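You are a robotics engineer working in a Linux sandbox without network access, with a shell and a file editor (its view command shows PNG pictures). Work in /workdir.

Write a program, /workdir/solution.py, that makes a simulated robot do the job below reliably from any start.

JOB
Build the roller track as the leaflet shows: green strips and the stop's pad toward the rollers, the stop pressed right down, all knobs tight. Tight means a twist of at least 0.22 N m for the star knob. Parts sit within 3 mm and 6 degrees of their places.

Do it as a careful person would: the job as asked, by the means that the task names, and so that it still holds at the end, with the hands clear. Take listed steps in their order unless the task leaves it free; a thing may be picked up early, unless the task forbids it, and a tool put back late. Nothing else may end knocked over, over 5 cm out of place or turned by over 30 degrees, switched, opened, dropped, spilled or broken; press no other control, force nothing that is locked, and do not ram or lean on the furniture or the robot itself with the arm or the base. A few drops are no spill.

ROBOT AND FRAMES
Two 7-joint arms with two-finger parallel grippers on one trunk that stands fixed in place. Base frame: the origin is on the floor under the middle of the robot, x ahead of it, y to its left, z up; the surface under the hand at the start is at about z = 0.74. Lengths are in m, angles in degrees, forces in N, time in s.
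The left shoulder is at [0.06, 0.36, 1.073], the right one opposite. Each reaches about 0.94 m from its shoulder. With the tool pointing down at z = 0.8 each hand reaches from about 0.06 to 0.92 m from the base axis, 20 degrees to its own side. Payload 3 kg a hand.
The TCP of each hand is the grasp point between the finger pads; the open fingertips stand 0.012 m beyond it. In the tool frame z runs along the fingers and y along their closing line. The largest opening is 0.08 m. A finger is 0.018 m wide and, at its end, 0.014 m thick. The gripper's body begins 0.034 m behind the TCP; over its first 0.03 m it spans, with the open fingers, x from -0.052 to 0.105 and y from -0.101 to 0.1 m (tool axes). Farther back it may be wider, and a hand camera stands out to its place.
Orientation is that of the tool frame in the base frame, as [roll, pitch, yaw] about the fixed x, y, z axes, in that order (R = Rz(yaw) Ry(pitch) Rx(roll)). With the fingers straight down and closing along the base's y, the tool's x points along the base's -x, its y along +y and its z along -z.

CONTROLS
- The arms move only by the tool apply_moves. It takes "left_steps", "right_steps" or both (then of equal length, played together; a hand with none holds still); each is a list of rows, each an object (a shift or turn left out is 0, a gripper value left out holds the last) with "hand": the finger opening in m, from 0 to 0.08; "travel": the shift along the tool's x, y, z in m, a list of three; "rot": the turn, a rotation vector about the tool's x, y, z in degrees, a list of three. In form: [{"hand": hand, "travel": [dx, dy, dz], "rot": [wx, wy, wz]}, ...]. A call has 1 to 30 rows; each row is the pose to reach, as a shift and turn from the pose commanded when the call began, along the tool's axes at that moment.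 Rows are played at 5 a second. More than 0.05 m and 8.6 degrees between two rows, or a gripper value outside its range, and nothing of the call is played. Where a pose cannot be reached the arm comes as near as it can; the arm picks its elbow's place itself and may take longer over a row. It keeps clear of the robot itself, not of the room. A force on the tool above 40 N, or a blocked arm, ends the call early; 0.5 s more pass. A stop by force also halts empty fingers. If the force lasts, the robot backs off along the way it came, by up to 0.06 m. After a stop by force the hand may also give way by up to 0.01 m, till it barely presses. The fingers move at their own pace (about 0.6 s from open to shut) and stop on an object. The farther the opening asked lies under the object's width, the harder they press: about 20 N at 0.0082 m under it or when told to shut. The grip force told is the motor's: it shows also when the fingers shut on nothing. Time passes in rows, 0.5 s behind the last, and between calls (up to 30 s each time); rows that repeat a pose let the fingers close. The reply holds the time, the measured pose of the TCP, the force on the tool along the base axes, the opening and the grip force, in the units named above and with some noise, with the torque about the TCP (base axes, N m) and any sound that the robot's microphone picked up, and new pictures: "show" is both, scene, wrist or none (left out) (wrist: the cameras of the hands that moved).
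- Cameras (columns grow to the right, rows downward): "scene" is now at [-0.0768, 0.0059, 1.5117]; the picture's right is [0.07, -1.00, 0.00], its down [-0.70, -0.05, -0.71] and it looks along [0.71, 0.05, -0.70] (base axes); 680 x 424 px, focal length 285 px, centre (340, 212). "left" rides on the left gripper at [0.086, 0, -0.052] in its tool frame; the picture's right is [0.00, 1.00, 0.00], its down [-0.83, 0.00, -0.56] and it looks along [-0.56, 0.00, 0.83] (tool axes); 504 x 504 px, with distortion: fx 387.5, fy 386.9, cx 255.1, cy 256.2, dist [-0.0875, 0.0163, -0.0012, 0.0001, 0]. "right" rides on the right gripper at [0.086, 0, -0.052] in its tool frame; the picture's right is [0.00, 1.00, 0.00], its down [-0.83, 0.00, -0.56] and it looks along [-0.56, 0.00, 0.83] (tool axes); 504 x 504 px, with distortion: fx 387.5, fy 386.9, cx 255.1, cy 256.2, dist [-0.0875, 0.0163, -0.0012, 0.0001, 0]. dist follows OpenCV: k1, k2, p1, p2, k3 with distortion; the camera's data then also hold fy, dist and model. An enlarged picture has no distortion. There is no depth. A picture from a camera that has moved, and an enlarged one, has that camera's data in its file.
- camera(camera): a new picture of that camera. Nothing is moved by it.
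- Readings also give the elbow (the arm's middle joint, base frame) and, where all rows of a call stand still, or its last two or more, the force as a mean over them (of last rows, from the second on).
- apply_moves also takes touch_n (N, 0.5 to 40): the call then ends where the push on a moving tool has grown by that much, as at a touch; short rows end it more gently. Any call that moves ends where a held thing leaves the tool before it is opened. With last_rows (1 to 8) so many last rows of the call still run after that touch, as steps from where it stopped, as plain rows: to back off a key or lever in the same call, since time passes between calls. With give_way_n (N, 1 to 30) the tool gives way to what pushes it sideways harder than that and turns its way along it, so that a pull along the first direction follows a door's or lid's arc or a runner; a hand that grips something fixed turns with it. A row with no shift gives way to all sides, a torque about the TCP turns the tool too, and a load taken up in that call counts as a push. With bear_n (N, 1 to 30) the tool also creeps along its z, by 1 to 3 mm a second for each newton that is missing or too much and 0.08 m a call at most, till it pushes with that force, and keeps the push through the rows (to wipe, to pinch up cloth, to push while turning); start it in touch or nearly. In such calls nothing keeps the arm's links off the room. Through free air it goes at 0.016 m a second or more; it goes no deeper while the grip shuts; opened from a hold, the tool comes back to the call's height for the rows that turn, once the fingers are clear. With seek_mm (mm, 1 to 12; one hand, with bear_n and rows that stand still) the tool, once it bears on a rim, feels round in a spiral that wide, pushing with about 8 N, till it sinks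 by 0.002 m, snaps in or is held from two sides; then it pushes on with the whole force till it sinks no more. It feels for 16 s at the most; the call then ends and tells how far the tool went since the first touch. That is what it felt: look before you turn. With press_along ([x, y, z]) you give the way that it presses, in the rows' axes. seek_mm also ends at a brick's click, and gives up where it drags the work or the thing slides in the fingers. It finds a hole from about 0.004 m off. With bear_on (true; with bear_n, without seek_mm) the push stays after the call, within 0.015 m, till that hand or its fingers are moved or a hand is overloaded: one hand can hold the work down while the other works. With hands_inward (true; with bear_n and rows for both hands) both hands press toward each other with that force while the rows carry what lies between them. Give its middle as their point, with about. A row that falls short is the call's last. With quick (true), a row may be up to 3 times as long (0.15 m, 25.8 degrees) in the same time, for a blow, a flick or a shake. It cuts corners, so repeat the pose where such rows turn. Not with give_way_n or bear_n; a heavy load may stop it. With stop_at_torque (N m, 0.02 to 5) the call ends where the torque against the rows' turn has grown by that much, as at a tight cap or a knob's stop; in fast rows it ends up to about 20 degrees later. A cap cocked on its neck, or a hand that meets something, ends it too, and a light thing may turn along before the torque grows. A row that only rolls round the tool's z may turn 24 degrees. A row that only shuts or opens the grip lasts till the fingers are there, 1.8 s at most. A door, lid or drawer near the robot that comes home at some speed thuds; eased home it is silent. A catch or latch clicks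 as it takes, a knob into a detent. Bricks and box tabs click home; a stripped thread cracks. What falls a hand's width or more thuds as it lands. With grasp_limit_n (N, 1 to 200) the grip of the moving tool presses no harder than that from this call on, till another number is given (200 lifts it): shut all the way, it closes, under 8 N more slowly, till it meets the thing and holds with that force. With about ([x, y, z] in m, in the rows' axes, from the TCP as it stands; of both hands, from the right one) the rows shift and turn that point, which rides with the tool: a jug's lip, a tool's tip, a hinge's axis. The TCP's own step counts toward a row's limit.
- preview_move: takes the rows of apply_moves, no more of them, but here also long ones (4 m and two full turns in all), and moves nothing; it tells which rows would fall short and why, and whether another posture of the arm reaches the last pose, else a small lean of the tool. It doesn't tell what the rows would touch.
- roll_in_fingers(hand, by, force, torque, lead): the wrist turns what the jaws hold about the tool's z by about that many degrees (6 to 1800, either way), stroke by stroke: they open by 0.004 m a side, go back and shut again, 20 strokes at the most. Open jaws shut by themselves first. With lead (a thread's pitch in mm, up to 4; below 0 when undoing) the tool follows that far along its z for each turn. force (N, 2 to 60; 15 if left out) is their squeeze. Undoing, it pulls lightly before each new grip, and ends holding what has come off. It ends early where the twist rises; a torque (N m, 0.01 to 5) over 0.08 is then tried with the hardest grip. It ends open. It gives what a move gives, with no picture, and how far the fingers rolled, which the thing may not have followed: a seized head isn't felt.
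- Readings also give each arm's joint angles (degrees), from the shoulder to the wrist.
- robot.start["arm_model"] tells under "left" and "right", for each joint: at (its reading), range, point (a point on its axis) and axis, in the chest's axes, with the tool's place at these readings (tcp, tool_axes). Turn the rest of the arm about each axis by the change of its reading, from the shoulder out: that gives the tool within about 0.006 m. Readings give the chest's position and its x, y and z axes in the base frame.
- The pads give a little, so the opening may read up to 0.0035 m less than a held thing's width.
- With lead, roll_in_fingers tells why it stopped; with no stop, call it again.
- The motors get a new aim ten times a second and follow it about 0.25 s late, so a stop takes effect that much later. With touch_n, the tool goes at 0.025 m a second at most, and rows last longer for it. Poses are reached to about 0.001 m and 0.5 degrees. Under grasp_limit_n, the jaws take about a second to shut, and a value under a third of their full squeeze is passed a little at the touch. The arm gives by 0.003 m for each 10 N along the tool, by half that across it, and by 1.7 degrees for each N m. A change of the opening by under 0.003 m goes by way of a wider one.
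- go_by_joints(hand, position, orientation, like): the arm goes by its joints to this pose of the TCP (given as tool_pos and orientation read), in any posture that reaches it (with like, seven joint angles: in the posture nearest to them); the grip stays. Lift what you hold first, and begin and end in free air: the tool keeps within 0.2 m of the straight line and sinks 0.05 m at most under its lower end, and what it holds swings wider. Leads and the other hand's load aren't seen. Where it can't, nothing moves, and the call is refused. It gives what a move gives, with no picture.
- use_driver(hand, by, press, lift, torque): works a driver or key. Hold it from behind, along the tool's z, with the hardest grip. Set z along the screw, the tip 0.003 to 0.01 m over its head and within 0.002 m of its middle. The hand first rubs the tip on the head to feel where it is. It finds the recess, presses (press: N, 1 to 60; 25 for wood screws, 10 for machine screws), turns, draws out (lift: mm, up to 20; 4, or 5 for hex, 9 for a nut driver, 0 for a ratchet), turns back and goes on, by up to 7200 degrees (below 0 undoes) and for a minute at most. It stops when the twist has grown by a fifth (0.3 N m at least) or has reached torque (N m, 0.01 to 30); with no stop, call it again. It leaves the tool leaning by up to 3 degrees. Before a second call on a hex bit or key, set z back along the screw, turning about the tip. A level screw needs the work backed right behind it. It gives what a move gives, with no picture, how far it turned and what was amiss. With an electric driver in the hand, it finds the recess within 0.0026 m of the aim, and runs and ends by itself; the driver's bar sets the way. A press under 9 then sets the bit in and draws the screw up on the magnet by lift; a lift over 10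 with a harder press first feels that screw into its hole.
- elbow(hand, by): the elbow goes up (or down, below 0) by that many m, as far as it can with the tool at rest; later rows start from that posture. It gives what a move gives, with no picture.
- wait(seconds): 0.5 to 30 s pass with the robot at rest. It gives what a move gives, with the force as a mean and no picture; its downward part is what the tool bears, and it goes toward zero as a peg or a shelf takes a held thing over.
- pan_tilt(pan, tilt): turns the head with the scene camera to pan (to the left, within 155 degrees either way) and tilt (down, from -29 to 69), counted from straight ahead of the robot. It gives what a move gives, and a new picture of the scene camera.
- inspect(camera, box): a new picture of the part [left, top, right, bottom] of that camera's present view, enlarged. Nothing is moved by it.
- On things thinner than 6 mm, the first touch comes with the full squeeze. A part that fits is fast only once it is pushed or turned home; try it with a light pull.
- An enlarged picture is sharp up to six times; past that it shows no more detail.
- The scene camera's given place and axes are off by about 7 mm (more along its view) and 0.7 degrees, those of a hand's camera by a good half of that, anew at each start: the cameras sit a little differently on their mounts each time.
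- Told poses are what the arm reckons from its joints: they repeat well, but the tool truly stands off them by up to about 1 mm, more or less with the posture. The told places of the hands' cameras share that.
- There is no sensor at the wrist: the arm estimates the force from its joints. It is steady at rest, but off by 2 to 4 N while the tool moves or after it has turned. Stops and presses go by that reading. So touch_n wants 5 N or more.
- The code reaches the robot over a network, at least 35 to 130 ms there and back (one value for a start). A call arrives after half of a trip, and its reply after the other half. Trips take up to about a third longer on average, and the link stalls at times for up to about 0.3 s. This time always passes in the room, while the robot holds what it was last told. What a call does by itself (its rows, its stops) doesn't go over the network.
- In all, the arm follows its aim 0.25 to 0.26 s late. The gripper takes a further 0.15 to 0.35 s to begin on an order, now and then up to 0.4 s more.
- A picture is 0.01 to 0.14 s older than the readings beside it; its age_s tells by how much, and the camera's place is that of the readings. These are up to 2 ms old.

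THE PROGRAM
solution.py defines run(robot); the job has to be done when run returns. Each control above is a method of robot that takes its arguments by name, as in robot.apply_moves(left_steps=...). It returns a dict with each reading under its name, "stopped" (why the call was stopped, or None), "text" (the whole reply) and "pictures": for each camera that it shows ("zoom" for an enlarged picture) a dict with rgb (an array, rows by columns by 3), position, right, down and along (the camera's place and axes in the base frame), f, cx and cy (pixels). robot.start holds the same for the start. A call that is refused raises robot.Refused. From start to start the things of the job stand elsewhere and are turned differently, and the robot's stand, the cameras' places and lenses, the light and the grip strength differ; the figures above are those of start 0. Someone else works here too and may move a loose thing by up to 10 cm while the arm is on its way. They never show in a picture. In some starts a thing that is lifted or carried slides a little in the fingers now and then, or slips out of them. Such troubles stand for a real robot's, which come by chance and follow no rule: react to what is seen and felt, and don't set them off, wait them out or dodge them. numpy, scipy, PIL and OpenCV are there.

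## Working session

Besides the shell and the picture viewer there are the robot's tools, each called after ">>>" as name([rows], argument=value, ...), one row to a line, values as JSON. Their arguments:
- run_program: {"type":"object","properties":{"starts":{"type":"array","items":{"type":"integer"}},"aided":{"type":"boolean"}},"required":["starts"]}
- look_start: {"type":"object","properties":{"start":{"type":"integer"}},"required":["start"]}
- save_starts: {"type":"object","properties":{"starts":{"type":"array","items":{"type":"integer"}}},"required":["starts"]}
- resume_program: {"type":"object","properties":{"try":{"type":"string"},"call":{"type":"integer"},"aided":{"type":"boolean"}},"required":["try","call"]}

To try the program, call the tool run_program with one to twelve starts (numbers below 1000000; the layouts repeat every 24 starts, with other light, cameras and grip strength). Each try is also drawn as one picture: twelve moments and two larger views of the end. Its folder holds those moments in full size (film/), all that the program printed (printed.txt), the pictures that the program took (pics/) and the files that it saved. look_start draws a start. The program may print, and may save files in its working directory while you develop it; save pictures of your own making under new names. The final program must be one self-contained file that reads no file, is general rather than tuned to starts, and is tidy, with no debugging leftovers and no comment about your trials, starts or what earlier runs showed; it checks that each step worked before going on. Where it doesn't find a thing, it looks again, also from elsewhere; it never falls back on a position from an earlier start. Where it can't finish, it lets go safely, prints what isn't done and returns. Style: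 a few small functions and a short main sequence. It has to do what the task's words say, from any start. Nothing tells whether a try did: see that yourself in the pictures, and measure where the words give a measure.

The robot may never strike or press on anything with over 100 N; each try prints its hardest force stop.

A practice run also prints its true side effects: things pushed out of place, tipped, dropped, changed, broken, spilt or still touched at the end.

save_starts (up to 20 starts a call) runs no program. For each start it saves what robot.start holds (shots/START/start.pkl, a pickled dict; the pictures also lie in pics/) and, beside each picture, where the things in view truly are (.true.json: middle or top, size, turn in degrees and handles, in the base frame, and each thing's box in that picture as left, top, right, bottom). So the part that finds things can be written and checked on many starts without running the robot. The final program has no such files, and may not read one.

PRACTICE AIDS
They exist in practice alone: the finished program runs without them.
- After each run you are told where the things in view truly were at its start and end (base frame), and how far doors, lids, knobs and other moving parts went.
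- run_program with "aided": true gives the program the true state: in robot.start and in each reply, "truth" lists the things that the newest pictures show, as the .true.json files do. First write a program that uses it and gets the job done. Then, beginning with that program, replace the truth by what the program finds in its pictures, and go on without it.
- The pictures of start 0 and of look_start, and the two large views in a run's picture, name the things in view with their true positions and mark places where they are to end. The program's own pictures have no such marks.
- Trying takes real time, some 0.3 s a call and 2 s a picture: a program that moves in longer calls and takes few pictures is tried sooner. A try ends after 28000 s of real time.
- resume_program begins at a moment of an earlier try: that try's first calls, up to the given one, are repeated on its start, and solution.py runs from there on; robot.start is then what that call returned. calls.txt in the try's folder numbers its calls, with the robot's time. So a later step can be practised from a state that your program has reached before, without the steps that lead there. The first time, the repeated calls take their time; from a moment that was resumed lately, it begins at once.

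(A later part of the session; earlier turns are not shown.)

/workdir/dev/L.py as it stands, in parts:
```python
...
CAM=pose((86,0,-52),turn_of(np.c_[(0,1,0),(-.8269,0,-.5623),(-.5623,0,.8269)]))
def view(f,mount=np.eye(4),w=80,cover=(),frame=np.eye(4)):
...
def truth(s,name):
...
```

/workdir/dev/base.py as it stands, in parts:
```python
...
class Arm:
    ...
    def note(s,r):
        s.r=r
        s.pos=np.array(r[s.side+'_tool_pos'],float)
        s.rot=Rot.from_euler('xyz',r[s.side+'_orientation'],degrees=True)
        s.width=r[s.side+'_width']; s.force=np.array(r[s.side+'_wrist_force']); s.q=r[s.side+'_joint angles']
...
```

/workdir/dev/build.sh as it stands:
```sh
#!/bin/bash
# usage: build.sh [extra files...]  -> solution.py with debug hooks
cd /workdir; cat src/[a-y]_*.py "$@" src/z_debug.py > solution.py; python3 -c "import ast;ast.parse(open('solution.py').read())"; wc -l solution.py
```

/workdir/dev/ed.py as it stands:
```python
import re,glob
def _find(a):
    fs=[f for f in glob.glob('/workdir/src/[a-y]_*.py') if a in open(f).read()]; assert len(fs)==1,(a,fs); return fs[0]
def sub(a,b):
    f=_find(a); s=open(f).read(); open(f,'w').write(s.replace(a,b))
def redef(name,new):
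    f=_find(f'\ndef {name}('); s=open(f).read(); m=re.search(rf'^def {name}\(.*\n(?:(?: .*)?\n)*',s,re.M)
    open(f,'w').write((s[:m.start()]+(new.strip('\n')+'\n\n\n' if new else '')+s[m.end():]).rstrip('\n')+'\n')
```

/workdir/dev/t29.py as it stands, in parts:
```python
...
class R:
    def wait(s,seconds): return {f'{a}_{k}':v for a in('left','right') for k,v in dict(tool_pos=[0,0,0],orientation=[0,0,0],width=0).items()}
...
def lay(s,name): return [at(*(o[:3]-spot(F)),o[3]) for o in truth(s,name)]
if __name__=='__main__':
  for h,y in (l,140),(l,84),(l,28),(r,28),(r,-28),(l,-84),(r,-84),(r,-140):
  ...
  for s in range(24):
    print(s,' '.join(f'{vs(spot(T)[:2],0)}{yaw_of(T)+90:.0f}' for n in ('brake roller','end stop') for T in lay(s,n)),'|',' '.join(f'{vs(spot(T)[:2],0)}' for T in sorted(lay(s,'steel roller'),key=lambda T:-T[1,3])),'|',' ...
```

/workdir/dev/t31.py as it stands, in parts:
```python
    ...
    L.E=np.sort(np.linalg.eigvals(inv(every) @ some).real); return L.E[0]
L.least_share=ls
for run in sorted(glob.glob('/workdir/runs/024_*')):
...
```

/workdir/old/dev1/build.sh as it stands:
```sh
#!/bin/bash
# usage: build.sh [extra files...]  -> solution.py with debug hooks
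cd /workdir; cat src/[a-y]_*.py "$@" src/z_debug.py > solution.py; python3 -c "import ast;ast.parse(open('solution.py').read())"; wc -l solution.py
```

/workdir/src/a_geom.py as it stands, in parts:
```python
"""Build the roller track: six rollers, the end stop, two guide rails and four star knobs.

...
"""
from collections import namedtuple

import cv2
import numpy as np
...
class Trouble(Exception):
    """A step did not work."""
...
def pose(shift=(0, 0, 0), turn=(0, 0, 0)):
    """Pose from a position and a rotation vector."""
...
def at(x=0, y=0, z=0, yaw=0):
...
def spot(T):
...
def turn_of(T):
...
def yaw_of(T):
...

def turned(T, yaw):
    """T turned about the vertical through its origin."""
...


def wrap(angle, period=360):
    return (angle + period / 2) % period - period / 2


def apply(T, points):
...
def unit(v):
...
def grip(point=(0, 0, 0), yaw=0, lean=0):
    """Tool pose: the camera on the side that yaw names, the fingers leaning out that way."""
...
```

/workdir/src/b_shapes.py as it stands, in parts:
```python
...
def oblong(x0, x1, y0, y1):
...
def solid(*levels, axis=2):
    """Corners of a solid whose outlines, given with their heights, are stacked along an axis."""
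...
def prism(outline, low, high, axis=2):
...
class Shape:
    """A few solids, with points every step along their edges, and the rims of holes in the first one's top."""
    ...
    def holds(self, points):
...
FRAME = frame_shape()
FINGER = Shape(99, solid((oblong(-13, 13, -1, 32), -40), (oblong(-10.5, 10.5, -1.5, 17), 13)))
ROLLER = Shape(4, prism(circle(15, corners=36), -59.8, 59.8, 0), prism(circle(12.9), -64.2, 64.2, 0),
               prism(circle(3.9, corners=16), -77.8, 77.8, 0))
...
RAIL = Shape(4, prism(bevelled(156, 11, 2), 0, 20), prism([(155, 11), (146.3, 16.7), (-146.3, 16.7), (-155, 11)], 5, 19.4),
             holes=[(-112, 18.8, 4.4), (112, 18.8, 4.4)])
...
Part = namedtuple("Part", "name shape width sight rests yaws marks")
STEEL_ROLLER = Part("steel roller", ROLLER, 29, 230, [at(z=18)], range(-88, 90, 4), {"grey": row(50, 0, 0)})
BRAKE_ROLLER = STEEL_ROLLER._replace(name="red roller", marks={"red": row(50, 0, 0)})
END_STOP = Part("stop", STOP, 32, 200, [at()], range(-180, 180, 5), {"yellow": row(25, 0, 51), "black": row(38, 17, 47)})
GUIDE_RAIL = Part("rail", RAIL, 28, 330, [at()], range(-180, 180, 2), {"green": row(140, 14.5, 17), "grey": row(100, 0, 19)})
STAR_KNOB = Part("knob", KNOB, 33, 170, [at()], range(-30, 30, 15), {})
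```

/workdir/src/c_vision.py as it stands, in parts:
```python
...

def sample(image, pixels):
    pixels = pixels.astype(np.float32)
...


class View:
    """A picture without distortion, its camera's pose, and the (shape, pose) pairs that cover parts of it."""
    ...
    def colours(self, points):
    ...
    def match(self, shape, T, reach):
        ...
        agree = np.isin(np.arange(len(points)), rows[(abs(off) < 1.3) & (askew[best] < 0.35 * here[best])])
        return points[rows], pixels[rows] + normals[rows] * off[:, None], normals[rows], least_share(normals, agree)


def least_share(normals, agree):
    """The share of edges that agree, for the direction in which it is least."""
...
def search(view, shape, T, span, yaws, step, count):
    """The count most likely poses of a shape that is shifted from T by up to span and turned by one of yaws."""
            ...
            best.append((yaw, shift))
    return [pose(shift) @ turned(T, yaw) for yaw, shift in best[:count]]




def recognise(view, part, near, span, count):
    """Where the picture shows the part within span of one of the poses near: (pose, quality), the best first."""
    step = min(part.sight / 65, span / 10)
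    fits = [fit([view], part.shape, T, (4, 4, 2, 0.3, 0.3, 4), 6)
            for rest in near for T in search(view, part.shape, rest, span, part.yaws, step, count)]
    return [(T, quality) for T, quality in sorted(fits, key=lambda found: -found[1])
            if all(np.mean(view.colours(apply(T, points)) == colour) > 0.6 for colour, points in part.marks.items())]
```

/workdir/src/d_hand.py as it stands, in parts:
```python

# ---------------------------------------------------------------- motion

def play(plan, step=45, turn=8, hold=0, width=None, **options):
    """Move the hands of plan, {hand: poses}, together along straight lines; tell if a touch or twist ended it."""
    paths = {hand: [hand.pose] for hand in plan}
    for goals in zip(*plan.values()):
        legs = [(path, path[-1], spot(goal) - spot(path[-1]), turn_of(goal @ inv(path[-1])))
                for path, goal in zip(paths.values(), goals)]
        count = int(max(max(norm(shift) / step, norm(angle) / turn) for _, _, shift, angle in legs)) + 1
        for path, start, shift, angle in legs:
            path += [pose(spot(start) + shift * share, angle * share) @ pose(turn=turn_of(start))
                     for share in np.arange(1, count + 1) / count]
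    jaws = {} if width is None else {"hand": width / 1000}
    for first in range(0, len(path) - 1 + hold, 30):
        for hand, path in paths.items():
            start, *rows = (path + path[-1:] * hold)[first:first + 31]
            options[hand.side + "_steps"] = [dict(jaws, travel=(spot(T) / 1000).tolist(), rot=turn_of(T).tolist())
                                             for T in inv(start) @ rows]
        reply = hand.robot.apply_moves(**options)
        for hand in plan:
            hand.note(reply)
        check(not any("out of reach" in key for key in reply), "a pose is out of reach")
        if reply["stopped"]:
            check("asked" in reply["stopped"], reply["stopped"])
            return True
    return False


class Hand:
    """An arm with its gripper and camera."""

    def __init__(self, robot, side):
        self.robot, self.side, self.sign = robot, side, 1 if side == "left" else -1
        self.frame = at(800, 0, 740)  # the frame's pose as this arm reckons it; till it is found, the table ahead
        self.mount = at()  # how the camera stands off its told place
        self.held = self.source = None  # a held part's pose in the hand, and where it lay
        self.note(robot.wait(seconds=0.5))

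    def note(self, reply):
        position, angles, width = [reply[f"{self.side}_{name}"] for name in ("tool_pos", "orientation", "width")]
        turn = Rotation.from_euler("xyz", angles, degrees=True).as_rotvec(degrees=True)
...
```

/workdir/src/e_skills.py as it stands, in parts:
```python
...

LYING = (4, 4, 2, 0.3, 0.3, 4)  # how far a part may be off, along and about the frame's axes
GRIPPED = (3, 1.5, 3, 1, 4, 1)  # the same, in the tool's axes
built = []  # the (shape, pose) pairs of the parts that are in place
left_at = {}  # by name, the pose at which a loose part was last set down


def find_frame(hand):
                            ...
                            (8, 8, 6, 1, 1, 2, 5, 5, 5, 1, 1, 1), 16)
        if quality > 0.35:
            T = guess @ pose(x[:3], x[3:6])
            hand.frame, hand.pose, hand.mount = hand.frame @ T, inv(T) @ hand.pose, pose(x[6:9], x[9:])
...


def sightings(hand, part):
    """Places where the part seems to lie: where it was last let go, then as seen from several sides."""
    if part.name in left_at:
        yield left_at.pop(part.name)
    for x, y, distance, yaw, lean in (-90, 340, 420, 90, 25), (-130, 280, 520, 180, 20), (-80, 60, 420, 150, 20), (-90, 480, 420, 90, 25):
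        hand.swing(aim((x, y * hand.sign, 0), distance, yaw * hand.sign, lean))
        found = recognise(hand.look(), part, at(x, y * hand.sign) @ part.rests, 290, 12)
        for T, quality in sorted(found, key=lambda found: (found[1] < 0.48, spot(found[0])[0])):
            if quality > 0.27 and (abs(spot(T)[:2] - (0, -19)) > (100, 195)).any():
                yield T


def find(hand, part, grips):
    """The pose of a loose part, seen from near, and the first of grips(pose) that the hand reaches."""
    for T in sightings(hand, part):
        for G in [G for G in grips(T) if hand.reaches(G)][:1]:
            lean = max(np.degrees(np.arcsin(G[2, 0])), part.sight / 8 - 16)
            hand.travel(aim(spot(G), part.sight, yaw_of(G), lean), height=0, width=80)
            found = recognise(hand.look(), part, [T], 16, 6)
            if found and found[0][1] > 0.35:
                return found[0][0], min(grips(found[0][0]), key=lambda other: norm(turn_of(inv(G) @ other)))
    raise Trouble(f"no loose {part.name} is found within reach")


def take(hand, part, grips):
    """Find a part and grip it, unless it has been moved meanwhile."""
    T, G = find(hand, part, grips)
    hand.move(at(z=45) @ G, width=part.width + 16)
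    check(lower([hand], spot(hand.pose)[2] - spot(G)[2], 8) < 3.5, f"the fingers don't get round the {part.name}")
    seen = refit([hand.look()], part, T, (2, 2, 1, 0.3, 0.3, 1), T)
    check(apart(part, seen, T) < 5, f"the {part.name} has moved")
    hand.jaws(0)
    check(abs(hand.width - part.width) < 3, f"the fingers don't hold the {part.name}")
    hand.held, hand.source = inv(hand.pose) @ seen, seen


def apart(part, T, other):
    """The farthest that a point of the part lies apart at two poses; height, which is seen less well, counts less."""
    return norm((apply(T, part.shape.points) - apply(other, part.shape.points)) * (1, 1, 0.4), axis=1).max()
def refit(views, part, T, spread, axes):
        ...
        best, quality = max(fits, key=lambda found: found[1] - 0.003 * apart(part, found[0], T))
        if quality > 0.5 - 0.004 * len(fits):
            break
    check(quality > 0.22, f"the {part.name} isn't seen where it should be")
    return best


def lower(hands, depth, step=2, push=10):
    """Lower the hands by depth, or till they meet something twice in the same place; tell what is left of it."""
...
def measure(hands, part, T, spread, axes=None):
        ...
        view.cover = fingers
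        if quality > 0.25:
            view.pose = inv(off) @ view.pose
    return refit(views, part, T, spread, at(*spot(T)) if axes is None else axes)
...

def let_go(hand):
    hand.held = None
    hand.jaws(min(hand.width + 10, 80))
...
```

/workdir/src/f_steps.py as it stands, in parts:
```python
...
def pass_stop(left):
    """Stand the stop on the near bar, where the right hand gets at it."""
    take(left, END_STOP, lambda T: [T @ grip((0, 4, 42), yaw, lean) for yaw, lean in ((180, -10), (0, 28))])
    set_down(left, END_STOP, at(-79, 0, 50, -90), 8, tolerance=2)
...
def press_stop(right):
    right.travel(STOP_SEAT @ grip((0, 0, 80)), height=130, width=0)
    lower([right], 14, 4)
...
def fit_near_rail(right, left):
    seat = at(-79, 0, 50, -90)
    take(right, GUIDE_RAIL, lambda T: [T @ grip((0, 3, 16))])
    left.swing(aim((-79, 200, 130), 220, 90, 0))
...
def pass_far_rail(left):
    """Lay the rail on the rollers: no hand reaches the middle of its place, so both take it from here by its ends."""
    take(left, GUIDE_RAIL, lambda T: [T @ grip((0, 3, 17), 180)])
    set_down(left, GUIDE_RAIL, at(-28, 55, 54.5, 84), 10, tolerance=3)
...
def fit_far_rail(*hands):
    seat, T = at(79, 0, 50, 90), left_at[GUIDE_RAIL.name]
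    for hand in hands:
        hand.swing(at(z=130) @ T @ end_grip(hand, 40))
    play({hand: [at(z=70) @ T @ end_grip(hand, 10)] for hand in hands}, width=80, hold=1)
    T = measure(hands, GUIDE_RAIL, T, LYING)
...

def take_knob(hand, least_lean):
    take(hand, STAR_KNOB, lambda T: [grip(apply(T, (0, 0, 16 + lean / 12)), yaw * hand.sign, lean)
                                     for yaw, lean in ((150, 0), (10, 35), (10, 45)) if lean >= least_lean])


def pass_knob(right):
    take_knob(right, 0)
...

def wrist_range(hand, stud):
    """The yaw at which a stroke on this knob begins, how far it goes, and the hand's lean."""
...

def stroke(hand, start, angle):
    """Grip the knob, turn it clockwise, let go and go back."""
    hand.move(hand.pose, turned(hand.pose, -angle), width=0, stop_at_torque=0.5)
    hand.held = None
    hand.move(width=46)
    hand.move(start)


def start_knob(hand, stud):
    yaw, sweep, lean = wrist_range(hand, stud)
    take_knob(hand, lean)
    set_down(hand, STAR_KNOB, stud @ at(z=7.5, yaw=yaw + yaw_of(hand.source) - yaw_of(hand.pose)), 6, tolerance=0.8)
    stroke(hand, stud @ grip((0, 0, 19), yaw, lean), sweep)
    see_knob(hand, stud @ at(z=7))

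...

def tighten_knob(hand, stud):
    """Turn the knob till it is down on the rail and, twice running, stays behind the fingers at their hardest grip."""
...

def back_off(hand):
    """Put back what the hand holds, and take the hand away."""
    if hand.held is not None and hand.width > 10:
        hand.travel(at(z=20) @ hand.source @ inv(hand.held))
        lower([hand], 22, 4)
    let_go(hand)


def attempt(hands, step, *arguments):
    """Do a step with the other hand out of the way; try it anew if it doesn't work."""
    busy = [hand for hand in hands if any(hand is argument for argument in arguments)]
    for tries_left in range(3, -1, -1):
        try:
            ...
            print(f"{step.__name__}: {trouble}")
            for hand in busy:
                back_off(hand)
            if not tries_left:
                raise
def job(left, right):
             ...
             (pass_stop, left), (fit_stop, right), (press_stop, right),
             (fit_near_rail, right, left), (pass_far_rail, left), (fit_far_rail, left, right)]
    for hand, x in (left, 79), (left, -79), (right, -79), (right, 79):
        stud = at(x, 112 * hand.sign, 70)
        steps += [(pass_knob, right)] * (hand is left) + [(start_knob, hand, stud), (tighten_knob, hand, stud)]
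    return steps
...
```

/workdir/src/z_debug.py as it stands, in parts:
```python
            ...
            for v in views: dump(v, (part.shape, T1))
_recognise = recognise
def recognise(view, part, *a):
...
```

```bash
cd /workdir && cp -r src tmp/src_024 && cd dev && python3 - <<'E'
from ed import *
# ---- quality
redef('least_share','''
def agreement(normals, agree):
    """The share of edges that agree; the direction in which it is least counts most."""
    some, every = (normals.T * agree) @ normals + 2 * agree.mean() * np.eye(2), normals.T @ normals + 2 * np.eye(2)
    shares = np.linalg.eigvals(inv(every) @ some).real
    return np.cbrt(shares.prod() * shares.min())
''')
sub('least_share(normals, agree)','agreement(normals, agree)')
sub('if quality > 0.35:\n            T = guess','if quality > 0.38:\n            T = guess')
sub('if quality > 0.5 - 0.004','if quality > 0.55 - 0.004')
sub('check(quality > 0.22,','check(quality > 0.26,')
sub('if quality > 0.25:\n            view.pose','if quality > 0.42:\n            view.pose')
# ---- geometry
sub('''def wrap(angle''','''def between(T, other, share):
    return pose(spot(T) + share * spot(other - T), share * turn_of(other @ inv(T))) @ pose(turn=turn_of(T))


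def wrap(angle''')
sub('''ROLLER = Shape(4''','''GRIPPER = Shape(12, solid((oblong(-32, 32, -104, 104), -70), (oblong(-22, 22, -103, 103), -36)),
                prism(oblong(-52, 105, -30, 30), -70, -39), prism(oblong(-10, 10, -40, 40), -36, 12))
ROLLER = Shape(4''')
open('/workdir/src/d_hand.py','w').write('''

# ---------------------------------------------------------------- motion

def play(plan, step=45, turn=8, hold=0, width=None, **options):
    """Move the hands of plan, {hand: poses}, together along straight lines; tell if a touch or twist ended it."""
    paths = {hand: [hand.pose] for hand in plan}
    for goals in zip(*plan.values()):
        legs = [inv(path[-1]) @ goal for path, goal in zip(paths.values(), goals)]
        count = int(max(max(norm(spot(leg)) / step, norm(turn_of(leg)) / turn) for leg in legs)) + 1
        for path, goal in zip(paths.values(), goals):
            path += [between(path[-1], goal, (n + 1) / count) for n in range(count)]
    jaws = {} if width is None else {"hand": width / 1000}
    for first in range(0, len(path) - 1 + hold, 30):
        for hand, path in paths.items():
            start, *rows = (path + path[-1:] * hold)[first:first + 31]
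            options[hand.side + "_steps"] = [dict(jaws, travel=(spot(T) / 1000).tolist(), rot=turn_of(T).tolist())
                                             for T in inv(start) @ rows]
        reply = hand.robot.apply_moves(**options)
        for hand in plan:
            hand.note(reply)
        if reply["stopped"]:
            check("asked" in reply["stopped"], reply["stopped"])
            return True
    if any("out of reach" in key for key in reply):
        check(all(norm(spot(hand.pose - paths[hand][-1])) < 8 for hand in plan), "a pose is out of reach")
    return False


def off_frame(points):
    """How far points lie beside the frame, seen from above."""
    return (abs(points[..., :2] - (0, -19)) - (95, 187)).max(-1)


class Hand:
    """An arm with its gripper and camera."""

    def __init__(self, robot, side):
        self.robot, self.side, self.sign = robot, side, 1 if side == "left" else -1
        self.frame = at(800, 0, 740)  # the frame's pose as this arm reckons it; till it is found, the table ahead
        self.mount = at()  # how the camera stands off its told place
        self.part = self.held = self.source = None  # the held part, its pose in the hand, and where it lay
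        self.note(robot.wait(seconds=0.5))

    def note(self, reply):
        position, angles, width = [reply[f"{self.side}_{name}"] for name in ("tool_pos", "orientation", "width")]
        turn = Rotation.from_euler("xyz", angles, degrees=True).as_rotvec(degrees=True)
        self.pose, self.width = inv(self.frame) @ pose(1000 * np.array(position), turn), 1000 * width

    def move(self, *goals, **options):
        return play({self: goals or [self.pose]}, **options)

    def shift(self, x=0, y=0, z=0, **options):
        return self.move(at(x, y, z) @ self.pose, **options)

    def jaws(self, width):
        self.move(width=width, hold=1)

    def twist(self, T):
        """How far the wrist is wound from the middle of its range at a pose."""
        return wrap(self.sign * yaw_of(T) - 115)

    def reaches(self, T):
        """Whether the wrist, 225 mm behind the fingers and 23 degrees aside, is within the arm's length."""
        ray = spot(self.frame @ T) - (60, 360 * self.sign, 1073)
        angle = np.arccos(unit(ray) @ T[:3, 2]) - np.radians(23)
        return ray @ ray + 225 ** 2 - 450 * norm(ray) * np.cos(angle) < 713 ** 2

    def free(self, T):
        """T, drawn into reach and raised till hand and load just clear the loose parts and the frame."""
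        while not self.reaches(T):
            T = pose(3 * unit((-760, 360 * self.sign, 100) - spot(T))) @ T
        points = apply(T, np.r_[GRIPPER.points, apply(self.held, self.part.shape.points)] if self.part else GRIPPER.points)
        return at(z=max(0, *np.interp(off_frame(points), (25, 80), (102, 45)) - points[:, 2])) @ T

    def travel(self, goal, **options):
        """Go up, across and down to a pose, turning the way that the wrist allows."""
        yaw = self.sign * (self.twist(goal) - self.twist(self.pose))
        shares = np.linspace(0, 1, int(max(norm(spot(goal - self.pose)) / 24, abs(yaw) / 7)) + 2)
        way = [self.free(turned(between(self.pose, turned(goal, -yaw), share), share * yaw)) for share in shares]
        self.move(*way, goal, step=30, hold=1, **options)

    def swing(self, goal):
        """Go by the joints to a pose high above the table, with the elbow up and the wrist straight."""
        if spot(self.pose)[2] < 190 or self.width < 75:
            self.shift(z=max(200 - spot(self.pose)[2], 0), width=80)
        T = self.frame @ self.free(goal)
        self.note(self.robot.go_by_joints(
            hand=self.side, position=(spot(T) / 1000).tolist(), like=[10, 40, 5, 100, 0, 30, self.twist(goal) - 50],
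            orientation=Rotation.from_matrix(T[:3, :3]).as_euler("xyz", degrees=True).tolist()))

    def rest(self):
        aside = grip((-200, 400 * self.sign, 260), 90 * self.sign)
        if norm(spot(aside - self.pose)) > 20:
            self.swing(aside)

    def look(self):
        fingers = [(FINGER, self.pose @ at(yaw=yaw) @ at(y=self.width / 2)) for yaw in (0, 180)]
        return View(self.robot.camera(camera=self.side)["pictures"][self.side], self.frame, self.mount, fingers)


def aim(point, distance, yaw, lean):
    """Tool pose from which the hand's camera looks at a point."""
    return grip(point, yaw, lean) @ at(0.56 * distance - 86, 0, 52 - 0.83 * distance)
''')
E
cd /workdir; dev/lb 024_start47 140 150 | cut -c1-220; dev/lbQ 024_start29 140 160 | cut -c1-150;  grep -h "refused" runs/024*/log.txt | head -3 | cut -c1-300
```

```text
 #140 r 226.4 [-200.8 -400.6 259.8] -89.9 0.1 F [-1.6 -0.1 0.6] w 39.1 0
 #141 l 228.8 [-90.3 350.3 332.1] 90.1 24.8 F [0.1 0 1.2] w 39.3 0.1
 seen 0142_l stop [-3.4 442.3 0.6]31:0.83 [-3.3 442.3 0.5]-149:0.80
 #143 l 241.5 [-52.7 395.9 244.5] 150.4 24.8 F [2.6 1.8 0.4] w 79.4 0.1 {'left hand out of reach, approached as far as the arm can': 'row 10 (row 10: the arm is stretched
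TROUBLE 143 a pose is out of reach
 #144 l 242.4 [-52.4 396.3 244.7] 150.4 24.8 F [2.3 1.1 2.1] w 79.4 0
 #145 l 243.3 [-54.4 395.7 252.1] 150.4 24.9 F [3.8 2 0.7] w 79.4 0.2 {'left hand out of reach, approached as far as the arm can': 'row 1 (row 1: the arm is stretched; sh
TROUBLE 145 a pose is out of reach
 #146 l 246.6 [-200.1 400.4 259.5] 90 0.1 F [1.5 0.5 -0.1] w 79.4 0.1
END 146 04:59:24
 #140 r 236.2 [-199.8 -400.6 260.1] -89.9 0.2 F [0.5 -1.6 -2.3] M [0.03 0.16 0.05] w 39 0 q [17 9 -21 119 4 53 -96]
 #141 l 237.9 [-89.9 350.1 332] 89.7 24.7 F [-2.3 3 -2.7] M [-0.05 -0.21 0.13] w 39.3 0.1 q [24 26 -23 86 -16 72 -81]
 seen 0142_l stop [-78 439.4 0]-8:0.90 [-78 439.4 0.1]-8:0.90 [-78 439.5 0.1]172:0.67
 #143 l 251.8 [-85 445.2 158.8] 172.4 9 F [-0.6 6.5 -4.2] M [-0.48 -0.25 0.73] w 79.5 0 q [14 44 -28 83 17 67 -24]
 seen 0144_l stop [-77.8 439.3 -0.3]-8:0.84 [-68.9 438.1 -0.1]-8:0.20 [-93.5 441.5 -0.2]-8:0.06
 #145 l 253.6 [-77.6 442.5 87.4] 172 9.8 F [-0.4 6.4 -3.8] M [-0.57 -0.33 0.57] w 47.5 0.1 q [11 43 -20 99 29 34 -35]
 #146 l 256 [-77.5 443.5 41.6] 172.1 9.8 F [0.5 0.5 0.3] M [-0.13 0.06 -0.13] w 47.5 0.1 q [10 48 -19 97 32 31 -37]
  take 0147_l STOP n2 d [0.6 -0.2 -0.3] [-0.1 0 0] at [-77.1 439.1 -0.6] [-0.1 0 -7.9] q 0.55
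 #148 l 257.6 [-77.7 443.4 41.6] 172.1 9.8 F [-1.3 -0.4 -0.3] M [-0.06 -0.14 -0.13] w 32 43.9 q [10 48 -19 97 32 31 -37]
 #149 l 262.6 [-75 1 118.3] 90.1 9.9 F [-0.3 -4.9 0.7] M [0.23 0.28 -0.44] w 32 44.5 q [26 54 -1 69 12 54 -71]
  m 0150_l STOP n2 d [-0.1 -0.4 0.7] [-0.2 0.2 0.1] at [-79 -0.6 76.8] [-0.1 -0.3 -89.7] q 0.51 F[0.1 -0.2 -0.2]0.84
 #151 l 264.3 [-75 1.3 100.2] 89.7 9.3 F [0.7 -3.1 0.7] M [0.13 0.36 -0.54] w 32 44 q [26 56 -1 68 12 53 -72]
  m 0152_l STOP n2 d [0 -0.7 -0.2] [-0.2 0 -0.1] at [-79.1 -0.5 58.4] [0.3 0 -90.2] q 0.57 F[0.5 0 -0.1]0.84
 #153 l 266.3 [-74.4 1.1 91.8] 89.6 9.6 F [-2.6 -0.3 1.9] M [-0.08 -0.19 0.01] w 32 43.9 q [26 56 -1 68 12 52 -72]
  m 0154_l STOP n2 d [-0.2 -0.1 0] [0.1 0 0.1] at [-78.6 -1.1 50] [0.1 -0.2 -90.2] q 0.54 F[0.5 0 -0.2]0.90
 #155 l 268.2 [-74.9 1.2 90.2] 89.7 9.6 F [-1.8 -0.6 1] M [0.03 -0.14 -0.02] w 42 0 q [26 57 -1 68 12 52 -72]
 #156 l 269.8 [-74.6 1.4 150] 89.7 9.6 F [-2 -0.9 -1.6] M [-0.08 -0.22 0.06] w 42 0 q [26 51 -1 68 11 57 -71]
STEP 9 fit_stop right call 156 04:59:41
 #157 l 270.8 [-74.8 1.4 200] 89.7 9.6 F [-0.7 -1 0.4] M [0.06 -0.08 0.02] w 42 0.2 q [25 48 -1 67 11 62 -70]
 #158 l 273.9 [-199.1 399.1 259.7] 89.7 0.2 F [-1 -1.2 -0.3] M [0.25 -0.06 -0.04] w 42 0 q [17 9 -23 119 4 53 -98]
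 #159 r 278.4 [-74.4 -8.6 207.3] -90.1 9.2 F [1.3 -0.9 -1.3] M [-0.01 0.12 0.08] w 79.8 0 q [34 64 -11 36 2 86 -62]
 seen 0160_r stop [-78 -0.3 49.8]-90:0.76 [-78.2 -0.1 49.7]90:0.72 [-77.9 8.6 50.4]-90:0.20 [-78 -8.7 50.4]-90:0.12
TROUBLE 221 refused go_by_joints it found no way there; nothing moved
TROUBLE 228 refused go_by_joints it found no way there; nothing moved
TROUBLE 235 refused go_by_joints it found no way there; nothing moved
```

```bash
cd /workdir/dev && python3 - <<'E'
from ed import *
sub('''    return [pose(shift) @ turned(T, yaw) for yaw, shift in best[:count]]



''','''    return [pose(shift) @ turned(T, yaw) for yaw, shift in best[:count]]

''')
redef('recognise','''
def recognise(view, part, near, span, count):
    """Where the picture shows the part within span of one of the poses near: (pose, quality), the best first."""
    step, found = min(part.sight / 65, span / 10), []
    fits = [fit([view], part.shape, T, LYING, 6)
            for rest in near for T in search(view, part.shape, rest, span, part.yaws, step, count)]
    for T, quality in sorted(fits, key=lambda fitted: -fitted[1]):
        coloured = all(np.mean(view.colours(apply(T, points)) == colour) > 0.6 for colour, points in part.marks.items())
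        if coloured and all(norm(spot(T - other)) > 15 for other, _ in found):
            found.append((T, quality))
    return found
''')
sub('''LYING = (4, 4, 2, 0.3, 0.3, 4)  # how far a part may be off, along and about the frame's axes
GRIPPED = (3, 1.5, 3, 1, 4, 1)  # the same, in the tool's axes
''','')
sub('''def sample(image''','''LYING = (4, 4, 2, 0.3, 0.3, 4)  # how far a part may be off, along and about the frame's axes
GRIPPED = (3, 1.5, 3, 1, 4, 1)  # the same, in the tool's axes


def sample(image''')
sub('''left_at = {}  # by name, the pose at which a loose part was last set down
''','''left_at = {}  # by name, the pose at which a loose part was last let go
barred = []  # the tool poses on the way to which the fingers met something
''')
redef('sightings','''
def sightings(hand, part):
    """Places where the part seems to lie: where it was last let go, then as seen from several sides."""
    surveys = [(x, y * hand.sign, yaw) for x, y, yaw in ((-90, 340, 90), (-160, 260, 160), (-160, 40, 150), (-90, 480, 90))]
    if part.name in left_at:
        surveys.insert(0, (*spot(left_at[part.name])[:2], 90))
        yield left_at.pop(part.name)
    for x, y, yaw in surveys:
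        hand.swing(aim((x, y, 0), 420, yaw * hand.sign, 25))
        found = recognise(hand.look(), part, at(x, y) @ part.rests, 290, 12)
        for T, quality in sorted(found, key=lambda found: (found[1] < 0.52, spot(found[0])[0])):
            if quality > 0.32 and off_frame(spot(T)) > 5:
                yield T


def cramped(G):
    """Whether the gripper would meet the frame or a part on it, or has met something at this pose before."""
    return (any(GRIPPER.holds(apply(inv(G) @ T, shape.points)).any() for shape, T in built + [(FRAME, at())])
            or any(norm(spot(G - other)) < 6 and norm(turn_of(inv(G) @ other)) < 12 for other in barred))


def choose(hand, grips):
    """The first of the grips that the hand reaches, if possible one with room around it."""
    return min((G for G in grips if hand.reaches(G) and abs(hand.twist(G)) < 157), key=cramped, default=None)
''')
redef('find','''
def find(hand, part, grips):
    """The pose of a loose part, seen from near, and one of grips(pose) to take it with."""
    for T in sightings(hand, part):
        G = choose(hand, grips(T))
        if G is not None:
            lean = max(np.degrees(np.arcsin(G[2, 0])), part.sight / 8 - 16)
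            hand.travel(hand.free(aim(spot(G), part.sight, yaw_of(G), lean)), width=80)
            for T, quality in recognise(hand.look(), part, [T], 16, 6)[:1]:
                G = choose(hand, grips(T))
                if quality > 0.42 and G is not None:
                    return T, G
    raise Trouble(f"no loose {part.name} is found within reach")
''')
redef('take','''
def take(hand, part, grips):
    """Find a part and grip it, unless it has been moved meanwhile."""
    T, G = find(hand, part, grips)
    hand.travel(at(z=45) @ G, width=part.width + 16)
    if lower([hand], spot(hand.pose - G)[2], 8) > 3.5:
        barred.append(G)
        raise Trouble(f"the fingers don't get round the {part.name}")
    seen = refit([hand.look()], part, T, (2, 2, 1, 0.3, 0.3, 1), T)
    check(apart(part, seen, T) < 5, f"the {part.name} has moved")
    hand.jaws(0)
    check(abs(hand.width - part.width) < 3, f"the fingers don't hold the {part.name}")
    hand.part, hand.held, hand.source = part, inv(hand.pose) @ seen, seen
''')
sub('''def let_go(hand):
    hand.held = None''','''def let_go(hand):
    hand.part = None''')
sub('for yaw, lean in ((180, -10), (0, 28))]','for yaw, lean in ((180, -10), (180, -20), (0, 28))]')
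sub('right.travel(STOP_SEAT @ grip((0, 0, 80)), height=130, width=0)','right.move(STOP_SEAT @ grip((0, 0, 100)), STOP_SEAT @ grip((0, 0, 80)), width=0, hold=3)')
sub('[T @ grip((0, 3, 16))]','[T @ grip((x, 3, 17)) for x in (0, 15, -15, 30, -30)]')
sub('[T @ grip((0, 3, 17), 180)]','[T @ grip((x, 3, 17), 180) for x in (0, 15, -15, 30, -30)]')
redef('take_knob','''
def take_knob(hand, least_lean):
    ways = [(yaw, 0) for yaw in (150, 185, 110)] + [(yaw, lean) for lean in (35, 45) for yaw in (10, 45, -20)]
    take(hand, STAR_KNOB, lambda T: [grip(apply(T, (0, 0, 16 + lean / 12)), yaw * hand.sign, lean)
                                     for yaw, lean in ways if lean >= least_lean])
''')
redef('stroke','''
def stroke(hand, start, angle):
    """Grip the knob, turn it clockwise, let go and go back."""
    hand.move(hand.pose, turned(hand.pose, -angle), width=0, stop_at_torque=0.5)
    hand.part = None
    hand.move(hand.pose, turned(hand.pose, wrap(yaw_of(start) - yaw_of(hand.pose))), width=46)
    hand.move(start)
''')
sub('''    stroke(hand, stud @ grip((0, 0, 19), yaw, lean), sweep)
''','''    del left_at[STAR_KNOB.name]
    stroke(hand, stud @ grip((0, 0, 19), yaw, lean), sweep)
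''')
sub('''        stroke(hand, start, angle)
        before, T = T, see_knob(hand, turned(T, -angle))
''','''        count = 300 // sweep if spot(T - stud)[2] > 2.5 and not stayed else 1
        for _ in range(count):
            stroke(hand, start, angle)
        before, T = T, see_knob(hand, turned(T, -count * angle))
''')
redef('back_off','''
def back_off(hand):
    """Put back what the hand holds, or note where it was lost, and take the hand away."""
    if hand.part and hand.width > 10:
        with suppress(Trouble):
            hand.travel(at(z=20) @ hand.source @ inv(hand.held))
        lower([hand], spot(hand.pose @ hand.held - hand.source)[2] + 2, 4)
    if hand.part:
        T = hand.pose @ hand.held
        left_at[hand.part.name] = T if hand.width > 10 else at(*spot(T)[:2], yaw=yaw_of(T)) @ hand.part.rests[0]
    let_go(hand)
''')
sub('''            for hand in busy:
                back_off(hand)''','''            for hand in busy:
                with suppress(Trouble):
                    back_off(hand)''')
sub('''    for hand in hands:
        hand.rest()''','''    for hand in hands:
        with suppress(Trouble, robot.Refused):
            hand.rest()''')
sub('from collections import namedtuple\n','from collections import namedtuple\nfrom contextlib import suppress\n')
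sub('(fit_near_rail, right, left), (pass_far_rail, left), (fit_far_rail, left, right)]','(pass_far_rail, left), (fit_far_rail, left, right), (fit_near_rail, right, left)]')
E
cd /workdir; grep -n "suppress" -A3 src/f_steps.py | tail -12; dev/lb 024_start25 200 256 | cut -c1-130 | grep -v "^  m\|take"
```

```text
154:        with suppress(Trouble):
155-            hand.travel(at(z=20) @ hand.source @ inv(hand.held))
156-        lower([hand], spot(hand.pose @ hand.held - hand.source)[2] + 2, 4)
157-    if hand.part:
--
175:                with suppress(Trouble):
176-                    back_off(hand)
177-            if not tries_left:
178-                raise
--
205:        with suppress(Trouble, robot.Refused):
206-            hand.rest()
 #201 r 352.8 [-0.3 -186.5 83.3] 0.1 0.2 F [0.8 0.9 -0.1] w 41.8 0.1
 #202 r 354.4 [-0.4 -186.2 139.1] 0.1 0.2 F [0.6 0 0.2] w 41.8 0
STEP 10 press_stop right call 202 05:01:55
 #203 r 356.3 [0.6 -190.4 115.4] 0.2 0.2 F [0.9 -1 0.2] w 0 17.2
 #204 r 357.7 [0.1 -190.4 105.9] 0.2 0.1 F [-3.4 0.6 6.7] w 0 17.1
 #205 r 360.8 [0.2 -190.1 100.4] 0.1 0.2 F [-16.5 -1.8 28.2] w 0 17.5 {'heard': 'snap'}
 #206 r 361.6 [0.2 -190.1 103.4] 0.2 0.1 F [-0.9 1.4 0.5] w 0 17.1
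 #207 r 363.5 [-1.6 -188.7 148.8] -40.2 0.2 F [-1.3 2.4 -0.4] w 79.7 0.1
STEP 11 fit_near_rail right call 208 05:02:06
 #209 r 364.8 [-1.8 -188.4 199.4] -40.1 0.1 F [-1.2 1.1 0.2] w 79.7 0.1
 #210 r 367.6 [-200.2 -400.2 260.2] -90 0.1 F [-0.9 0.6 0.5] w 79.7 0.1
 #211 r 370.1 [-90.5 -350.5 331.8] -89.9 25 F [-1.4 0.7 -0.8] w 79.7 0
 seen 0212_r rail [-199.2 -218.3 -0.6]-98:0.95 [-205.1 -258.7 -0.6]-98:0.13 [-193.2 -178.1 -0.5]-98:0.09
 #213 r 380 [-195 -213.4 258.6] -98.5 25.4 F [-1.2 1 1.5] w 79.7 0
 seen 0214_r rail [-199 -218.5 -0.6]-98:0.99 [-200.3 -226.8 -0.3]-98:0.12 [-197.8 -210.1 -0.6]-98:0.11
 #215 r 382.4 [-196.1 -217.5 61.2] -98.2 0.3 F [-1.9 0.7 2.5] w 43.7 0.1
 #216 r 384.7 [-195.4 -217.7 14.6] -98.3 0.3 F [-0.5 1 0] w 43.7 0.1
 #218 r 386.6 [-195.6 -218 14.6] -98.3 0.3 F [-0.7 0.6 -0.4] w 27.3 21.7
 #219 l 389.1 [-78.9 238.3 260.6] 90 0.2 F [0.1 -1.6 0.4] w 41.8 0
 #220 l 390.8 [-79.1 185.6 215.3] 90 0.1 F [0.3 -0.6 0.8] w 80 0
 #221 r 394.9 [-75.5 0.9 116.6] -90 0.3 F [0.3 0.3 -4] w 27.3 22.3
 #224 r 396.9 [-76.8 2.2 97.6] -90 0.4 F [0.4 -0.2 -3.2] w 27.3 21.7
 #227 r 398.4 [-76.1 0.7 98.9] -90 0.4 F [0.4 -0.2 -3.4] w 27.3 22.4
 #230 r 399.8 [-76.8 2.2 98] -90 0.4 F [0.7 0.5 -4.3] w 27.3 21.9
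 #233 r 404.5 [-76.3 2.1 64.2] -90 0.4 F [0 -0.3 0.8] w 27.3 22.8
 #236 r 406.7 [-76.1 1.8 63.4] -90 0.4 F [0.2 0.5 0.6] w 37.5 0
 #237 r 408.3 [-76.5 2.2 123.6] -90 0.4 F [-0.4 -1.3 0.9] w 37.5 0
STEP 12 pass_far_rail left call 239 05:03:22
 #240 r 410.4 [-76.3 1.9 200.2] -90 0.4 F [-1.5 1.1 0.1] w 37.5 0.1
 #241 r 413.1 [-200.2 -400.7 260] -90 0.2 F [-0.2 0.8 -0.3] w 37.5 0.1
 #242 l 414.7 [-90.2 348.8 331.8] 89.9 24.8 F [2.5 -1.1 0] w 80 0.1
 seen 0243_l rail [-205.5 245.7 -0.3]-84:0.96 [-201.1 246.3 0.3]-86:0.54 [-210 285.2 -0.7]-84:0.10 [-200.3 198.9 -0.3]-84:0.06
 #244 l 423 [-202 241.3 259.6] 96.7 25.5 F [1.8 0.6 -0.9] w 80 0.1
 seen 0245_l rail [-205.2 245.8 -0.4]-84:0.99 [-206.2 254.7 -0.4]-84:0.12 [-204.3 237.5 -0.5]-84:0.11
 #246 l 425.5 [-202.4 246.4 61.5] 96.2 0.1 F [0.4 -0.4 0.3] w 44 0
 #247 l 427.8 [-202.6 245.3 16.4] 96.2 0.1 F [-0.9 -0.5 1.3] w 44 0
 #249 l 429.3 [-202.8 245.4 16.3] 96.2 0.1 F [-1 -0.6 0.9] w 27.3 21.5
 #250 l 435.9 [-30.3 55.9 101.3] -96.6 0.4 F [-6 5 -0.5] w 27.3 22
 #252 l 437.5 [-30.9 56.5 83.6] -95.6 0.7 F [-7.6 4.7 -0.5] w 27.3 22.3
 #254 l 439.5 [-31 56.7 73.8] -95.6 0.5 F [-0.7 -0.7 0.3] w 27.3 21.8
 #256 l 441.2 [-30.2 56.5 73.3] -95.5 0.4 F [2.9 -0.7 1.2] w 36.9 0
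```

```bash
cd /workdir/dev && sed -i 's/for x in (0, 15, -15, 30, -30)/for x in (0, 12, -12, 24, -24)/' ../src/f_steps.py && cat > mock.py <<'E'
"""kinematic dry run with true vision: reach, wrist range and collisions"""
import L
from L import *
F0=at(827,12,740)
Hand.note=L._note; L.check=L._check; L.job=L._job
NAMES={'steel roller':(STEEL_ROLLER,90),'brake roller':(BRAKE_ROLLER,90),'end stop':(END_STOP,90),'guide rail':(GUIDE_RAIL,0),'star knob':(STAR_KNOB,0)}
BODY=Shape(12, solid((oblong(-30, 30, -101, 101), -70), (oblong(-20, 20, -100, 100), -38)),prism(oblong(-50, 104, -25, 25), -70, -41))
class Robot:
    class Refused(Exception): pass
    def __init__(s,n,rng=None):
        s.T={'left':at(562,340,1030)@grip(yaw=180),'right':at(630,-284,1090)@grip(yaw=180)}; s.w={'left':80,'right':80}; s.held={}; s.notes={}; s.calls=s.rows=0; s.step=''
        s.parts=[[p,at(*(o[:2]-spot(F0)[:2]),0,o[3]+d)@p.rests[0]] for k,(p,d) in NAMES.items() for o in truth(n,k)]
    def reply(s):
        s.calls+=1; r={'stopped':None}
        for k,T in s.T.items(): r.update({k+'_tool_pos':spot(T)/1000,k+'_orientation':Rotation.from_matrix(T[:3,:3]).as_euler('xyz',degrees=True),k+'_width':s.w[k]/1000})
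        return r
    def wait(s,seconds): return s.reply()
    def say(s,k,T): s.notes.setdefault((s.step,k),f'{vs(spot(T),0)}{yaw_of(T):.0f}')
    def put(s,k,T):
        s.T[k]=T; G=inv(F0)@T; h=H[k]; s.rows+=1
        ray=spot(T)-(60,360*h.sign,1073); a=np.arccos(unit(ray)@T[:3,2])-np.radians(23)
        if ray@ray+225**2-450*norm(ray)*np.cos(a)>716**2: s.say(k+' reach',G)
        if abs(h.twist(G))>160: s.say(k+' twist',G)
        if apply(G,BODY.points)[:,2].min()<1: s.say(k+' table',G)
        mine=s.held.get(k,(None,))[0]
        if mine is not None: mine[1]=G@s.held[k][1]
        for name,sh,P in [('frame',FRAME,at())]+[(p.name,p.shape,P) for p,P in s.parts if mine is None or P is not mine[1]]:
            if norm(spot(P-G))>(330 if sh is FRAME or sh is RAIL else 200) or G[2,3]>200: continue
            if BODY.holds(apply(inv(G)@P,sh.points)).any(): s.say(k+' body-'+name,G)
            if mine is not None and s.fast and (mine[0].shape.holds(apply(inv(at(z=1.5)@mine[1])@P,sh.points)).any()): s.say(k+' load-'+name,G)
    def go_by_joints(s,hand,position,orientation,like):
        s.fast=True; s.put(hand,pose(1000*np.array(position),Rotation.from_euler('xyz',orientation,degrees=True).as_rotvec(degrees=True))); return s.reply()
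    def apply_moves(s,**o):
        s.fast='touch_n' not in o and 'stop_at_torque' not in o
        for k in s.T:
            T0=s.T[k]; last=at()
            for r in o.get(k+'_steps',[]):
                P=pose(1000*np.array(r['travel']),r['rot']); assert norm(spot(P-last))<50 and norm(turn_of(inv(last)@P))<8.6; last=P
                if 'hand' in r:
                    if r['hand']>0:
                        s.w[k]=1000*r['hand']
                        if k in s.held: s.settle(s.held.pop(k)[0])
                    elif k not in s.held and s.w[k]>0:
                        G=inv(F0)@s.T[k]; near=[p for p in s.parts if p[0].shape.holds(apply(inv(p[1])@G,[(0,0,z) for z in (0,5,9)])).any()]
                        s.w[k]=np.ptp(apply(inv(G)@near[0][1],near[0][0].shape.points)[:,1]) if near else 0
                        if near: s.held[k]=near[0],inv(G)@near[0][1]
                s.put(k,T0@P)
        return s.reply()
    def settle(s,p):
        p[1]=at(z=1.5*(s.step.split()[1] not in('tighten_knob',)))@p[1]
class FakeView:
    def __init__(s,h): s.pose=h.pose@CAM; s.cover=[]
    def sees(s,P):
        c=apply(inv(s.pose),P); return (abs(c[:,:2]/c[:,2:])<0.62).all(1).mean()>0.7
Hand.look=lambda h: FakeView(h)
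def find_frame(h): h.pose=inv(F0)@h.frame@h.pose; h.frame=F0
def recognise(view,part,near,span,count):
    out=[(T,.8) for p,T in R.parts if p.name==part.name and abs(spot(T-near[0]))[:2].max()<span+4 and view.sees(apply(T,p.shape.points))]
    return [(turned(T,wrap(yaw_of(T),180)-yaw_of(T)) if part.shape is ROLLER else T,q) for T,q in out]
def refit(views,part,T,spread,axes):
    p=min((p for p in R.parts if p[0].name==part.name),key=lambda p:norm(spot(p[1]-T)))
    name=R.step.split()[1]
    if name in('fit_far_rail','press_stop'): p[1]=T
    if name=='tighten_knob': p[1]=at(*spot(T)[:2],70)
    return p[1]
def attempt(hands,step,*a):
    H.update({h.side:h for h in hands}); R.n=getattr(R,'n',-1)+1; R.step=f'{R.n} {step.__name__}'
    if HOOK: HOOK[0](R)
    return L._attempt(hands,step,*a)
H={}; HOOK=[]
L.find_frame,L.recognise,L.refit,L.attempt=find_frame,recognise,refit,attempt; L.fit=lambda *a:(at(),0)
def dry(n):
    global R
    R=Robot(n); built.clear(); left_at.clear(); barred.clear(); said=[]; L.print=lambda *a:said.append(' '.join(a)); L._run(R)
    print(n,R.calls,R.rows,said if len(said)>1 else '',*[f'\n    {a}: {b} {c}' for (a,b),c in R.notes.items()])
if __name__=='__main__':
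    for n in map(int,sys.argv[1:]): dry(n)
E
time python3 mock.py 0 13 23
```

```text
0 244 1679 
13 245 1675 
23 245 1691 
real	0m16.987s
user	0m20.961s
sys	0m2.552s
```

```bash
cd /workdir/dev && export OMP_NUM_THREADS=1 OPENBLAS_NUM_THREADS=1; (python3 mock.py $(seq 1 11) > ../tmp/a.txt 2>&1 &  python3 mock.py 12 $(seq 14 22) > ../tmp/b.txt 2>&1; wait); cat ../tmp/a.txt ../tmp/b.txt | cut -c1-300
```

```text
1 244 1672 
2 244 1694 
3 245 1706 
4 244 1680 
5 244 1681 
6 244 1684 
7 245 1692 
8 245 1683 
9 244 1691 
10 244 1691 
11 244 1666 
12 244 1667 
14 244 1684 
15 245 1682 
16 244 1683 
17 244 1694 
18 244 1697 
19 245 1685 
20 244 1699 
21 244 1674 
22 244 1689  
    20 start_knob: right reach [-79 -112 95]-98
```

```bash
cd /workdir/dev && python3 - <<'E'
from ed import *
redef('wrist_range','''
def wrist_range(hand, lean):
    """The yaw at which a stroke on a knob begins, and how far it can go with this lean of the hand."""
    return (23 - 17 * hand.sign, 46) if lean > 10 else (75 + 70 * hand.sign, 150)
''')
redef('start_knob','''
def start_knob(hand, stud, lean):
    take_knob(hand, lean)
    yaw, sweep = wrist_range(hand, lean_of(hand.pose))
    set_down(hand, STAR_KNOB, stud @ at(z=7.5, yaw=yaw + yaw_of(hand.source) - yaw_of(hand.pose)), 6, tolerance=0.8)
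    del left_at[STAR_KNOB.name]
    stroke(hand, hand.pose, sweep)
    see_knob(hand, stud @ at(z=7))
''')
sub('def tighten_knob(hand, stud):','def tighten_knob(hand, stud, lean):')
sub('''    yaw, sweep, lean = wrist_range(hand, stud)
    start = stud @ grip((0, 0, 19), yaw, lean)
    if norm(spot(hand.pose - start)) > 5:
        hand.travel(start, width=46)
''','''    yaw, sweep = wrist_range(hand, lean)
    start = stud @ grip((0, 0, 19), yaw, lean)
    hand.travel(start, width=46)
    hand.move(start, hold=1)
''')
sub('''    for hand, x in (left, 79), (left, -79), (right, -79), (right, 79):''','''    for hand, x, lean in (left, 79, 35), (left, -79, 0), (right, -79, 0), (right, 79, 35):''')
sub('[(start_knob, hand, stud), (tighten_knob, hand, stud)]','[(start_knob, hand, stud, lean), (tighten_knob, hand, stud, lean)]')
sub('''def turned(T, yaw):''','''def lean_of(T):
    return np.degrees(np.arcsin(T[2, 0]))


def turned(T, yaw):''')
sub('max(np.degrees(np.arcsin(G[2, 0])), part','max(lean_of(G), part')
redef('fit_far_rail','''
def pinch_rail(hands):
    """Press the far rail between the two hands, and tell its pose."""
    T, _ = find(hands[0], GUIDE_RAIL, lambda T: [T @ end_grip(hands[0], 8)] * (spot(T)[2] > 40))
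    for hand in hands:
        hand.swing(at(z=130) @ T @ end_grip(hand, 40))
    play({hand: [at(z=70) @ T @ end_grip(hand, 10)] for hand in hands}, hold=1)
    T = left_at[GUIDE_RAIL.name] = measure(hands, GUIDE_RAIL, T, LYING)
    play({hand: [at(z=30) @ T @ end_grip(hand, 8)] for hand in hands})
    check(lower(hands, 30, 10) < 5, "the fingers don't get to the rail's ends")
    play({hand: [T @ end_grip(hand, -10)] for hand in hands}, step=2, hold=2)
    return T


def thread_rail(hands, T, seat):
    """Carry the pinched rail from T over its studs, line its holes up with them and lower it."""
    across = at(*spot(seat), yaw_of(seat) - yaw_of(T)) @ at(*-spot(T))
    play({hand: [at(z=34) @ hand.pose, at(z=38) @ across @ hand.pose] for hand in hands}, step=4, turn=2, hold=1)
    held, holes = inv(hands[0].pose) @ at(z=38) @ seat, [(112 * hand.sign, 0, 0) for hand in hands]
    for _ in range(6):
        T = measure(hands, GUIDE_RAIL, hands[0].pose @ held, (3, 3, 3, 1, 3, 1))
        held, misses = inv(hands[0].pose) @ T, apply(at(z=32) @ seat, holes) - apply(T, holes)
        if abs(misses).max() < 0.6:
            break
        misses[:, 1] = misses[:, 1].mean()
        play({hand: [pose(miss) @ hand.pose] for hand, miss in zip(hands, misses)}, step=2, hold=1)
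    check(lower(hands, 25) < 4, "the rail doesn't go onto its studs")


def fit_far_rail(*hands):
    T, seat = pinch_rail(hands), at(79, 0, 50, 90)
    way_back = {hand: [at(z=36) @ hand.pose, at(z=3) @ hand.pose] for hand in hands}
    try:
        thread_rail(hands, T, seat)
    except Trouble:
        play(way_back, step=4, turn=2)
        raise
    finally:
        play({hand: [at(y=18 * hand.sign) @ hand.pose, at(-20, 18 * hand.sign, 50) @ hand.pose] for hand in hands}, step=5, hold=1)
    confirm(hands, GUIDE_RAIL, seat)
''')
sub('''        found = recognise(hand.look(), part, at(x, y) @ part.rests, 290, 12)
        for T, quality in sorted(found, key=lambda found: (found[1] < 0.52, spot(found[0])[0])):
            if quality > 0.32 and off_frame(spot(T)) > 5:
                yield T
''','''        view = hand.look()
        for rest in part.rests:
            found = recognise(view, part, [at(x, y) @ rest], 290, 12)
            for T, quality in sorted(found, key=lambda found: (found[1] < 0.52, spot(found[0])[0])):
                borne = (off_frame(spot(T)) < 0) == (spot(T)[2] > 35)
                if quality > 0.32 and borne and all(norm(spot(T - other)) > 35 for shape, other in built if shape is part.shape):
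                    yield T
''')
sub('230, [at(z=18)]','230, [at(z=18), at(z=40), at(z=54)]')
sub('200, [at()]','200, [at(), at(z=55)]')
sub('330, [at()]','330, [at(), at(z=55)]')
sub('[T @ end_grip(hands[0], 8)] * (spot(T)[2] > 40)','[T @ end_grip(hands[0], 8)] if spot(T)[2] > 40 else []')
E
python3 mock.py 22 3 && cd .. && dev/build.sh
```

```text
22 253 1709 
3 254 1745 
920 solution.py
```

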